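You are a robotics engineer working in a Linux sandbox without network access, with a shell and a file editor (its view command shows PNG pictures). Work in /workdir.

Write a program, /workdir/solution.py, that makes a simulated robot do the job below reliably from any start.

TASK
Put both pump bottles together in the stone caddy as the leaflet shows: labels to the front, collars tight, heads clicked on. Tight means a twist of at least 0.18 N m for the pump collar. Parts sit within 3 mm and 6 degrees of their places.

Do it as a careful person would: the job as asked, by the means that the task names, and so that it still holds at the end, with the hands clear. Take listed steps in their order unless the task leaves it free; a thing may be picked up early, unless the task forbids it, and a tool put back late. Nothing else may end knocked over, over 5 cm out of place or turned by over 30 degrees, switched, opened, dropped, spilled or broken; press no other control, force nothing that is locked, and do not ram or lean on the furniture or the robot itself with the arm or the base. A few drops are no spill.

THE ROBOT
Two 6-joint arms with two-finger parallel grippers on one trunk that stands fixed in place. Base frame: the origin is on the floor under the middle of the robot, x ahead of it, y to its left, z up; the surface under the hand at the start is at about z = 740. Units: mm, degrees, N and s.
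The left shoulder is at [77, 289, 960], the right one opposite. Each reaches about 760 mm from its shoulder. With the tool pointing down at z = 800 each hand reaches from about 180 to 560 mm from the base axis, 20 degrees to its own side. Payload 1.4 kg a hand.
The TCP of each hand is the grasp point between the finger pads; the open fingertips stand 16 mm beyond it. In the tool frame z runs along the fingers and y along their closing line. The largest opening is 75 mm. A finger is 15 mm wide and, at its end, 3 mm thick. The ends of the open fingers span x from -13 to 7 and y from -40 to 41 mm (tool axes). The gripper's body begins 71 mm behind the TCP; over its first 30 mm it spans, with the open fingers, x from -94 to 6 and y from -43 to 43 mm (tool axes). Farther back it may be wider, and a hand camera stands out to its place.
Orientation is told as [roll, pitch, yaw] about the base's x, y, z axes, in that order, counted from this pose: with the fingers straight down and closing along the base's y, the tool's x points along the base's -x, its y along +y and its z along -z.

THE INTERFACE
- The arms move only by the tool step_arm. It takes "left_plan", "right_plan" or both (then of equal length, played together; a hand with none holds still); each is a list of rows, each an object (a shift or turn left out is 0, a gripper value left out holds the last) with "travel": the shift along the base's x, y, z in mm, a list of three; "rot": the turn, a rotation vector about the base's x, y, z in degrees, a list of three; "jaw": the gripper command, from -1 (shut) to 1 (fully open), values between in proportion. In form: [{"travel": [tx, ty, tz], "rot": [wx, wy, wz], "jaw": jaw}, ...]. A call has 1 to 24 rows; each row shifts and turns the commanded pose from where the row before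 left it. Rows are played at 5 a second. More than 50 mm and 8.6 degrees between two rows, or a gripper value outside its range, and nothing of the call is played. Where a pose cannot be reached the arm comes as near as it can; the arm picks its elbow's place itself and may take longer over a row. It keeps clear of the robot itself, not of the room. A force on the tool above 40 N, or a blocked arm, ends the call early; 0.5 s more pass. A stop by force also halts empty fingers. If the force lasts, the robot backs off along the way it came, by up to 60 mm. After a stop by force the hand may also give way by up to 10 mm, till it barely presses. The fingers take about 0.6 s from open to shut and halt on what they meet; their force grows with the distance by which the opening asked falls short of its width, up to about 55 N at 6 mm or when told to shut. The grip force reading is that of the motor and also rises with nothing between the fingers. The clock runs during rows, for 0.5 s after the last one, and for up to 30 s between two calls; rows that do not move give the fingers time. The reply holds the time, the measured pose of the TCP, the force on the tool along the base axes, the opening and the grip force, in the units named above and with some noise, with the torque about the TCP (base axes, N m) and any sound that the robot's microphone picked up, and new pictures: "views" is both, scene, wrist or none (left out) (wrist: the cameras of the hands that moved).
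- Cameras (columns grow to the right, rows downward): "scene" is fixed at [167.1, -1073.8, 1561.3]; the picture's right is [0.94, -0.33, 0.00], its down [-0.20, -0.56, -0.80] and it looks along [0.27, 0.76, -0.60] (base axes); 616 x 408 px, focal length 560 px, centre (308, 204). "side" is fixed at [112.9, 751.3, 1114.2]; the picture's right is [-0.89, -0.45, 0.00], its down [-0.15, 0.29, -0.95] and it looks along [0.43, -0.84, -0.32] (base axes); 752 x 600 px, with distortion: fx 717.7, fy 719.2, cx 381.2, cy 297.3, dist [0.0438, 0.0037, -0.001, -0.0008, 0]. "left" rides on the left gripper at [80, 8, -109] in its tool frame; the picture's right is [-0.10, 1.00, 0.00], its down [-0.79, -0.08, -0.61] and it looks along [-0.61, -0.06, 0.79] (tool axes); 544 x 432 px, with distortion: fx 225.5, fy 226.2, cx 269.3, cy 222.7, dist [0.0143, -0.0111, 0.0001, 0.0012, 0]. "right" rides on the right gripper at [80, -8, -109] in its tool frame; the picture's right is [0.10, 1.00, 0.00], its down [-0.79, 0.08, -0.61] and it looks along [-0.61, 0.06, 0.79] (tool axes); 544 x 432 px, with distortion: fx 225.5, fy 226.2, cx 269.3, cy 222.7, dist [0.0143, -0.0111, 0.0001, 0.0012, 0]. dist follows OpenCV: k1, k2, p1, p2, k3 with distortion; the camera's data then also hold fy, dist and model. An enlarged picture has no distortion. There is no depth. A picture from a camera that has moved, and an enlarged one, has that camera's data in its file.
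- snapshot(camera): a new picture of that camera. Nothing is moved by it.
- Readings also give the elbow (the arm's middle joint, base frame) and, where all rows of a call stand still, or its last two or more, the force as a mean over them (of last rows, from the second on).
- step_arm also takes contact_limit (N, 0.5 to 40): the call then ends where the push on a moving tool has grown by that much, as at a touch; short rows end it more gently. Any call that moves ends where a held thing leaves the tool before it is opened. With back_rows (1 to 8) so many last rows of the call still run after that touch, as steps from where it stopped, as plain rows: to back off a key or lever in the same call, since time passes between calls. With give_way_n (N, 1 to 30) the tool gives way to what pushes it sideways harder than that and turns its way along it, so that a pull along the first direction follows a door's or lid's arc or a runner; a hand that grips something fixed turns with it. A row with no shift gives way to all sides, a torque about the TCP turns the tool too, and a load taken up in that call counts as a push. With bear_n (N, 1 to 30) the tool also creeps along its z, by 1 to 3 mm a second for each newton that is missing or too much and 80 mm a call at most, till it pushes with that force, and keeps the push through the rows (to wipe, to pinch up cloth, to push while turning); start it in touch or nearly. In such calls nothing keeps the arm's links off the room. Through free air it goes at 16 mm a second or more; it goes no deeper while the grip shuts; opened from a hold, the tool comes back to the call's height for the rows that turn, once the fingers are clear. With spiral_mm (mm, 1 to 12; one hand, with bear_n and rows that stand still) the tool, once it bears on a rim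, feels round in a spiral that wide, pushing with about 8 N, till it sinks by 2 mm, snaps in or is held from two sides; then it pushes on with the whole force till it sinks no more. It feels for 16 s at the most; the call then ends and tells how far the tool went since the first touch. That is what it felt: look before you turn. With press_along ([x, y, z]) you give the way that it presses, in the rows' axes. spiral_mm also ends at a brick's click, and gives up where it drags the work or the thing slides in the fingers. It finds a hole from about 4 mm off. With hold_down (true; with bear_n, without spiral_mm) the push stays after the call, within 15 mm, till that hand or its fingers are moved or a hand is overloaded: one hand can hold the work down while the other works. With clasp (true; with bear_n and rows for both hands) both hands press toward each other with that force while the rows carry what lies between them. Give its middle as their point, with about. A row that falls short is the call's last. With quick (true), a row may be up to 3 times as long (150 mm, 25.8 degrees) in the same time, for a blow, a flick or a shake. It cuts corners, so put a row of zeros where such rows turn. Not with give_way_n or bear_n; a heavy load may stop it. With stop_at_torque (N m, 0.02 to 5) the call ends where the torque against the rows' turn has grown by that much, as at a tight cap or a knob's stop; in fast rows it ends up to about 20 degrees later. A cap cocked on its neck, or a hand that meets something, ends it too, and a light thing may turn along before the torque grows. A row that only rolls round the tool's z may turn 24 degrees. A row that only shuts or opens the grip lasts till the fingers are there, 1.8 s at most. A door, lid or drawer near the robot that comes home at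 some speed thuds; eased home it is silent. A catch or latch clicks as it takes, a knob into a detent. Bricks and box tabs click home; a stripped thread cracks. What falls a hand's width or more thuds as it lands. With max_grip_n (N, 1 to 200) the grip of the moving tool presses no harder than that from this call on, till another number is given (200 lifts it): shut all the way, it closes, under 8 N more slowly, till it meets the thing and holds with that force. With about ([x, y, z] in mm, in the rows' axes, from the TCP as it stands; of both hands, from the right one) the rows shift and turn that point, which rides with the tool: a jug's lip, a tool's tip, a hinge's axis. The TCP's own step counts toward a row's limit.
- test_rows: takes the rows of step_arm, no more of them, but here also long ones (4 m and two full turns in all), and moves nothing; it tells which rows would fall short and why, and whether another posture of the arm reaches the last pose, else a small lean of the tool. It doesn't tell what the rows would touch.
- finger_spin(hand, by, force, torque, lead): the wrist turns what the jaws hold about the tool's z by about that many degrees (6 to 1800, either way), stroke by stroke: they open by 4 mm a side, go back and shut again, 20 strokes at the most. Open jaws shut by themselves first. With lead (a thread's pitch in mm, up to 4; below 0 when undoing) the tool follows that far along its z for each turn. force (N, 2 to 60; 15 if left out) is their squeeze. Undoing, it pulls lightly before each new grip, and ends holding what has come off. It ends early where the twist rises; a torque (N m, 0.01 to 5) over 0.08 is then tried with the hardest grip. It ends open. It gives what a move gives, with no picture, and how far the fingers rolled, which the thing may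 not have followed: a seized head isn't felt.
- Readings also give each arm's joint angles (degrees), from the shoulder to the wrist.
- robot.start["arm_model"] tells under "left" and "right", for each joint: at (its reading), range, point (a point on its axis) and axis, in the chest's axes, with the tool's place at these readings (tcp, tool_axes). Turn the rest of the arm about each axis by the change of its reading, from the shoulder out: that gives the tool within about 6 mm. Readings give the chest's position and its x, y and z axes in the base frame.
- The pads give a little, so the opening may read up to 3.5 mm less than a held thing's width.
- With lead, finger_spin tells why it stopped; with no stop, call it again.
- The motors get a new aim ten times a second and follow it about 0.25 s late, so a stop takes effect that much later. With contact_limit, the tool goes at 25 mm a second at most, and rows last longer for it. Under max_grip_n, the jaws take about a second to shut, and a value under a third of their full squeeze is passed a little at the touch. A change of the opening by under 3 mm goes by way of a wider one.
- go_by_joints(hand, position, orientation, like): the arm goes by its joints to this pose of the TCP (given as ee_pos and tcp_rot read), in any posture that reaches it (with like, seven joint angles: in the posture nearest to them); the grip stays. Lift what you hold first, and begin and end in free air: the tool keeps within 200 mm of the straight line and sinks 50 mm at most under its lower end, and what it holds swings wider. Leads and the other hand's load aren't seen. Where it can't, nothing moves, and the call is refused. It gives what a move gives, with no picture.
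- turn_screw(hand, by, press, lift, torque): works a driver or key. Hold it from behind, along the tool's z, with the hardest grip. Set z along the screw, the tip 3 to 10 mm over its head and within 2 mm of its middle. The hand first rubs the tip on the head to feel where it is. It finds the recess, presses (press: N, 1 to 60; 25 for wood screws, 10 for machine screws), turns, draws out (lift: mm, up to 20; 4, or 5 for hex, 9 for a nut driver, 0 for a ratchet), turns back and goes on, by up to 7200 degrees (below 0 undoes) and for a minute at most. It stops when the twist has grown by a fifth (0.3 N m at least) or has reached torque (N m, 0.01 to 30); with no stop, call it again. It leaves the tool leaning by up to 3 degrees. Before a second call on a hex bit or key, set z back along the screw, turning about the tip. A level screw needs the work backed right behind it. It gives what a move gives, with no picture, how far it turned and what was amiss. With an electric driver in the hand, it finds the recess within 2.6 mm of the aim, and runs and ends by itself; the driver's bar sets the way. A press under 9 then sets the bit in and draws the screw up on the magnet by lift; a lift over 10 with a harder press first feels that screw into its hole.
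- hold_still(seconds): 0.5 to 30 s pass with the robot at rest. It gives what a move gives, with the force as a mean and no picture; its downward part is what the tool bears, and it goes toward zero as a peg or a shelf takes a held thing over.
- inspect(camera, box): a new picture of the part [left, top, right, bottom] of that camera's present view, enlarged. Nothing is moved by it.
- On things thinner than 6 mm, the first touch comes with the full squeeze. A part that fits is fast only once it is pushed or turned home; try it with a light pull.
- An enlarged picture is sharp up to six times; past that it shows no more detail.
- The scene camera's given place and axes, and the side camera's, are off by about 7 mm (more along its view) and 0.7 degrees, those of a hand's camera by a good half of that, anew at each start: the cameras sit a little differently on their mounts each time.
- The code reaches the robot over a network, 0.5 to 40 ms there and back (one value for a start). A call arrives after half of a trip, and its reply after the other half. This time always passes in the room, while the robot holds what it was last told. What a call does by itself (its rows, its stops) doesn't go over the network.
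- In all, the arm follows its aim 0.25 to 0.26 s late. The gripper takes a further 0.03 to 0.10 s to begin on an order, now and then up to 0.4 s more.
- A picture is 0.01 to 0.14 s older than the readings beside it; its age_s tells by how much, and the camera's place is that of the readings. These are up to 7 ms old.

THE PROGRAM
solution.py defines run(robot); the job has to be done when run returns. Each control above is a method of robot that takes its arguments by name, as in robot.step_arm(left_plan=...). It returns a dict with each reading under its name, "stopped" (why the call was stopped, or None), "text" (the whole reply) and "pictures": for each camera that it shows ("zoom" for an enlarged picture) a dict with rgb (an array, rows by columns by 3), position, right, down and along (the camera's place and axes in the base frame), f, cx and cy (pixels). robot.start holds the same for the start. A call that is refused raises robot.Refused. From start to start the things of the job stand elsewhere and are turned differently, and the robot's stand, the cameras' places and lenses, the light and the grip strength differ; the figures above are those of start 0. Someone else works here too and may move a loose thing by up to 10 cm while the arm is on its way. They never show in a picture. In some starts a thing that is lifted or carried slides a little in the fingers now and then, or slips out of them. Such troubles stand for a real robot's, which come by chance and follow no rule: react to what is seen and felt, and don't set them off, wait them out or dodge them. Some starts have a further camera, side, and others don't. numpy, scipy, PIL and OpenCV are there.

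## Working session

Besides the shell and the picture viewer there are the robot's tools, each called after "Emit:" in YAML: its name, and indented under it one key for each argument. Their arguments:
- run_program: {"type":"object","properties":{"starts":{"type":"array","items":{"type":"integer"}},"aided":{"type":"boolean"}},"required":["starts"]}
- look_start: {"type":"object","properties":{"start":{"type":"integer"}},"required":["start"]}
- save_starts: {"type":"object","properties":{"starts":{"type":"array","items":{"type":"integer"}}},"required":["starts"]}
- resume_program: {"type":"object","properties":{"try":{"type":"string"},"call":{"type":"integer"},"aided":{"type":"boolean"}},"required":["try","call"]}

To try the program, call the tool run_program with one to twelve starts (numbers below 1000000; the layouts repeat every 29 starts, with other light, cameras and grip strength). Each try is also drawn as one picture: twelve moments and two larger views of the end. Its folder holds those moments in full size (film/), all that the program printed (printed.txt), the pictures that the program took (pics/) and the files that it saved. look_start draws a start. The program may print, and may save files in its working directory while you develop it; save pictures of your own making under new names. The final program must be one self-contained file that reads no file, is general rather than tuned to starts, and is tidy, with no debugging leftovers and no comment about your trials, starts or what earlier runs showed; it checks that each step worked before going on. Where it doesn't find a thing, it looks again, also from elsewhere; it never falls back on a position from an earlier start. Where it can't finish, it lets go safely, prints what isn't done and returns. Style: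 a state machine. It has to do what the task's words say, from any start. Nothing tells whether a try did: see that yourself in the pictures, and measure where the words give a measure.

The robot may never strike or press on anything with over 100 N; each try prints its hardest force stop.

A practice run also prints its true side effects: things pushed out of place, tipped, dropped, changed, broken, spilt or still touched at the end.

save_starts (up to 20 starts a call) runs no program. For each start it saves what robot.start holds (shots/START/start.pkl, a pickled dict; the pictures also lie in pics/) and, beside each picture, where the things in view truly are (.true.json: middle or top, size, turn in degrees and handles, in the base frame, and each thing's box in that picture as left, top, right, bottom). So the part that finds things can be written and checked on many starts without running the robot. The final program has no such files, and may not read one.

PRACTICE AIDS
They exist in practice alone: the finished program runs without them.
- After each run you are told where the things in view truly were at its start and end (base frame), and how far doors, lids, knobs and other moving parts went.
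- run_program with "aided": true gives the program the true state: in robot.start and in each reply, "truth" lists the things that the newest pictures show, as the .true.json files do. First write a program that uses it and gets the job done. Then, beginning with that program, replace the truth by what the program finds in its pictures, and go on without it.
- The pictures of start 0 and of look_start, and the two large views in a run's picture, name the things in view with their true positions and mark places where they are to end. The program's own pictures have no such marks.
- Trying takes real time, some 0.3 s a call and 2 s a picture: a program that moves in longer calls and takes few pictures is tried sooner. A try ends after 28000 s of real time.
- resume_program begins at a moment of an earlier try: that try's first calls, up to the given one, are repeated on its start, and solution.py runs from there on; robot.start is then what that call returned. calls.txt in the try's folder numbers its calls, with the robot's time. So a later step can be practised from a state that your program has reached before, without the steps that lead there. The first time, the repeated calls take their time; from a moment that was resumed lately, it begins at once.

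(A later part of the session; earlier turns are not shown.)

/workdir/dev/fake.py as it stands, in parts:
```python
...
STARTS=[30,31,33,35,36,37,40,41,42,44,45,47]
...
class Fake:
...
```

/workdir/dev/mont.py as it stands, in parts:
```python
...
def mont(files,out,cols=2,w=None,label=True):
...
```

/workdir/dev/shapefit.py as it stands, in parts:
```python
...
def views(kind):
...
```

```bash
cd /workdir; dev/L 022_start7 | tail -24
```

```text
[17 t10 c1] [-6.7 58.7 53.5 41.5 -4.4 -7.6] 29.93
[18 t12 c1] right 9 rows [ 253.9 -147.4 -101.4] -> [ 619.2 -360.6 865.9] F [-9.7 1.5 -0.8] T [0.01, -0.05, -0.04] gap 66.9 0.0 
[19 t12 c1] fit 13 right stand m1.00 s0.98 x6 step [-9.7 -1.2 -1.5 -1.1 0.4 -0.7] scale 2.3
[19 t12 c1] stand at [ 620.9 -365.5 778.1] tilt 0.1 yaw 90.7 TRUE d=[-1.1 -0.5 0.1] tilt 0 yaw -90.0
[20 t14 c1] right 3 rows [ -0.6 -8.5 -27.4] -> [ 617.6 -367.9 837.4] F [ 4.9 -0.4 0. ] T [-0.02, 0.05, -0.03] gap 66.9 0.2 
[21 t14 c1] right 1 rows [0.4 0.1 0.3] -> [ 619.4 -367.6 838.5] F [-8.9 1.6 0. ] T [-0.02, -0.04, -0.01] gap 66.9 0.1 
[22 t14 c1] fit 14 right stand m0.99 s0.90 x6 step [-1.6 -0. 0.1 -0.3 0.3 -0.5] scale 2.5
[22 t14 c1] stand at [ 620.8 -365.6 778.1] tilt 0.1 yaw 90.6 TRUE d=[-1.2 -0.6 0.1] tilt 0 yaw -90.0
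[23 t15 c1] right 1 rows [-0.6 -1.4 0. ] -> [ 619.2 -368.2 838. ] F [ 2.5 -0.3 -0.1] T [-0.02, -0.03, 0.02] gap 66.9 0.0 
[24 t16 c1] right 1 rows [-0.4 -0.4 0.1] -> [ 618.7 -368.7 837.3] F [ 3.9 -0.1 -0.6] T [-0.01, 0.0, -0.02] gap 66.9 0.0 
[25 t17 c1] right 4 rows [ -0.1 -0.3 -13.6] -> [ 617.9 -368.5 824.6] F [-1.3 -0.1 0.1] T [-0.03, 0.01, -0.01] gap 66.9 0.0 
[26 t17 c1] fit 15 right stand m1.00 s0.86 x1 step [-0.2 -0.3 0.3 -0.2 0.1 -0.3] scale 2.5
[26 t17 c1] stand at [ 620.8 -365.6 778.1] tilt 0.1 yaw 90.5 TRUE d=[-1.2 -0.6 0.1] tilt 0 yaw -90.0
[27 t19 c1] right 1 rows [0 0 0] {'max_grip_n': 200} -> [ 618.6 -369. 825.5] F [ 4.5 -0.9 2.4] T [-0.04, 0.26, -0.02] gap 47.7 59.7 
[28 t20 c1] right 4 rows [ 0.2 -0.2 10.2] -> [ 612.2 -368.6 828.6] F [-3.3 0.3 -6.1] T [0.02, -0.07, 0.0] gap 47.6 59.2 
[29 t20 c1] R {'name': 'pump stand', 'centre': [614.0, -364.0, 779.0], 'size': [140.0, 70.0, 76.0], 'yaw': -89.0, 'tilt': 1, 'foot_top_z': [741.0, 818.0]}
[30 t21 c1] right 4 rows [-0.1 0.2 10. ] -> [ 612.8 -368.4 838.7] F [-0.8 0.8 -5.9] T [-0.02, -0.04, 0.04] gap 47.6 58.1 
[31 t21 c1] R {'name': 'pump stand', 'centre': [614.0, -365.0, 789.0], 'size': [140.0, 70.0, 76.0], 'yaw': -89.0, 'tilt': 1, 'foot_top_z': [751.0, 828.0]}
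[32 t23 c1] right 4 rows [-0.1 0.2 10. ] -> [ 613.4 -367.8 849.1] F [-3.1 -0.2 -5.2] T [0.01, -0.03, 0.03] gap 47.6 58.6 
[33 t23 c1] R {'name': 'pump stand', 'centre': [615.0, -365.0, 800.0], 'size': [140.0, 70.0, 76.0], 'yaw': -89.0, 'tilt': 0, 'foot_top_z': [762.0, 839.0]}
[34 t23 c1] fit 16 right stand m0.06 s0.92 x0 step [ 0. -0.4 -0.1 0. 0. 0. ] scale 1.3
[35 t25 c1] right 8 rows [ 0.2 -0.4 -30. ] -> [ 614.1 -368.7 825.9] F [ 6.9 -1.7 2.6] T [0.13, 0.47, 0.03] gap 47.5 58.5 
[36 t26 c1] right 1 rows [0 0 0] -> [ 617.4 -369.8 826.2] F [-0.6 0.8 1.2] T [0.01, 0.07, 0.01] gap 66.7 0.1 
[37 t27 c1] right 4 rows [-0.3 0.6 40. ] -> [ 619.3 -369.5 863.1] F [-2.8 0.1 -1.4] T [-0.04, -0.05, -0.02] gap 66.7 0.0 
```

```bash
cd /workdir; export OMP_NUM_THREADS=1 OPENBLAS_NUM_THREADS=1
python - <<'E'
from dev.fake import *
from dev.mont import mont
ims=[]
for n in STARTS:
    f=Fake(n);ims.append(np.ascontiguousarray(f.views['scene'][1]['rgb'][...,::-1]))
    print(n,[(t['centre'],t['yaw'],t['size']) for t in f.truth if t['name']=='leaflet'],[t['centre'][:2] for t in f.truth if 'stand' in t['name']],'side' in f.views)
for n in (35,44):
    f=Fake(n)
    for k in ('left_near','left_far','right_near','right_far'): ims.append(cv2.resize(np.ascontiguousarray(f.views[k][1]['rgb'][...,::-1]),(616,408)))
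mont(ims,'tmp/a.png',4,460)
E
```

```text
30 [] [] True
31 [] [[572.0, -265.0]] True
33 [] [[622.0, -215.0]] True
35 [] [[622.0, -315.0]] True
36 [] [[622.0, -365.0]] True
37 [] [[572.0, -265.0]] True
40 [] [[522.0, -365.0]] True
41 [] [[572.0, -415.0]] True
42 [] [[522.0, -215.0]] True
44 [] [] True
45 [] [[572.0, -315.0]] True
47 [] [] True
```

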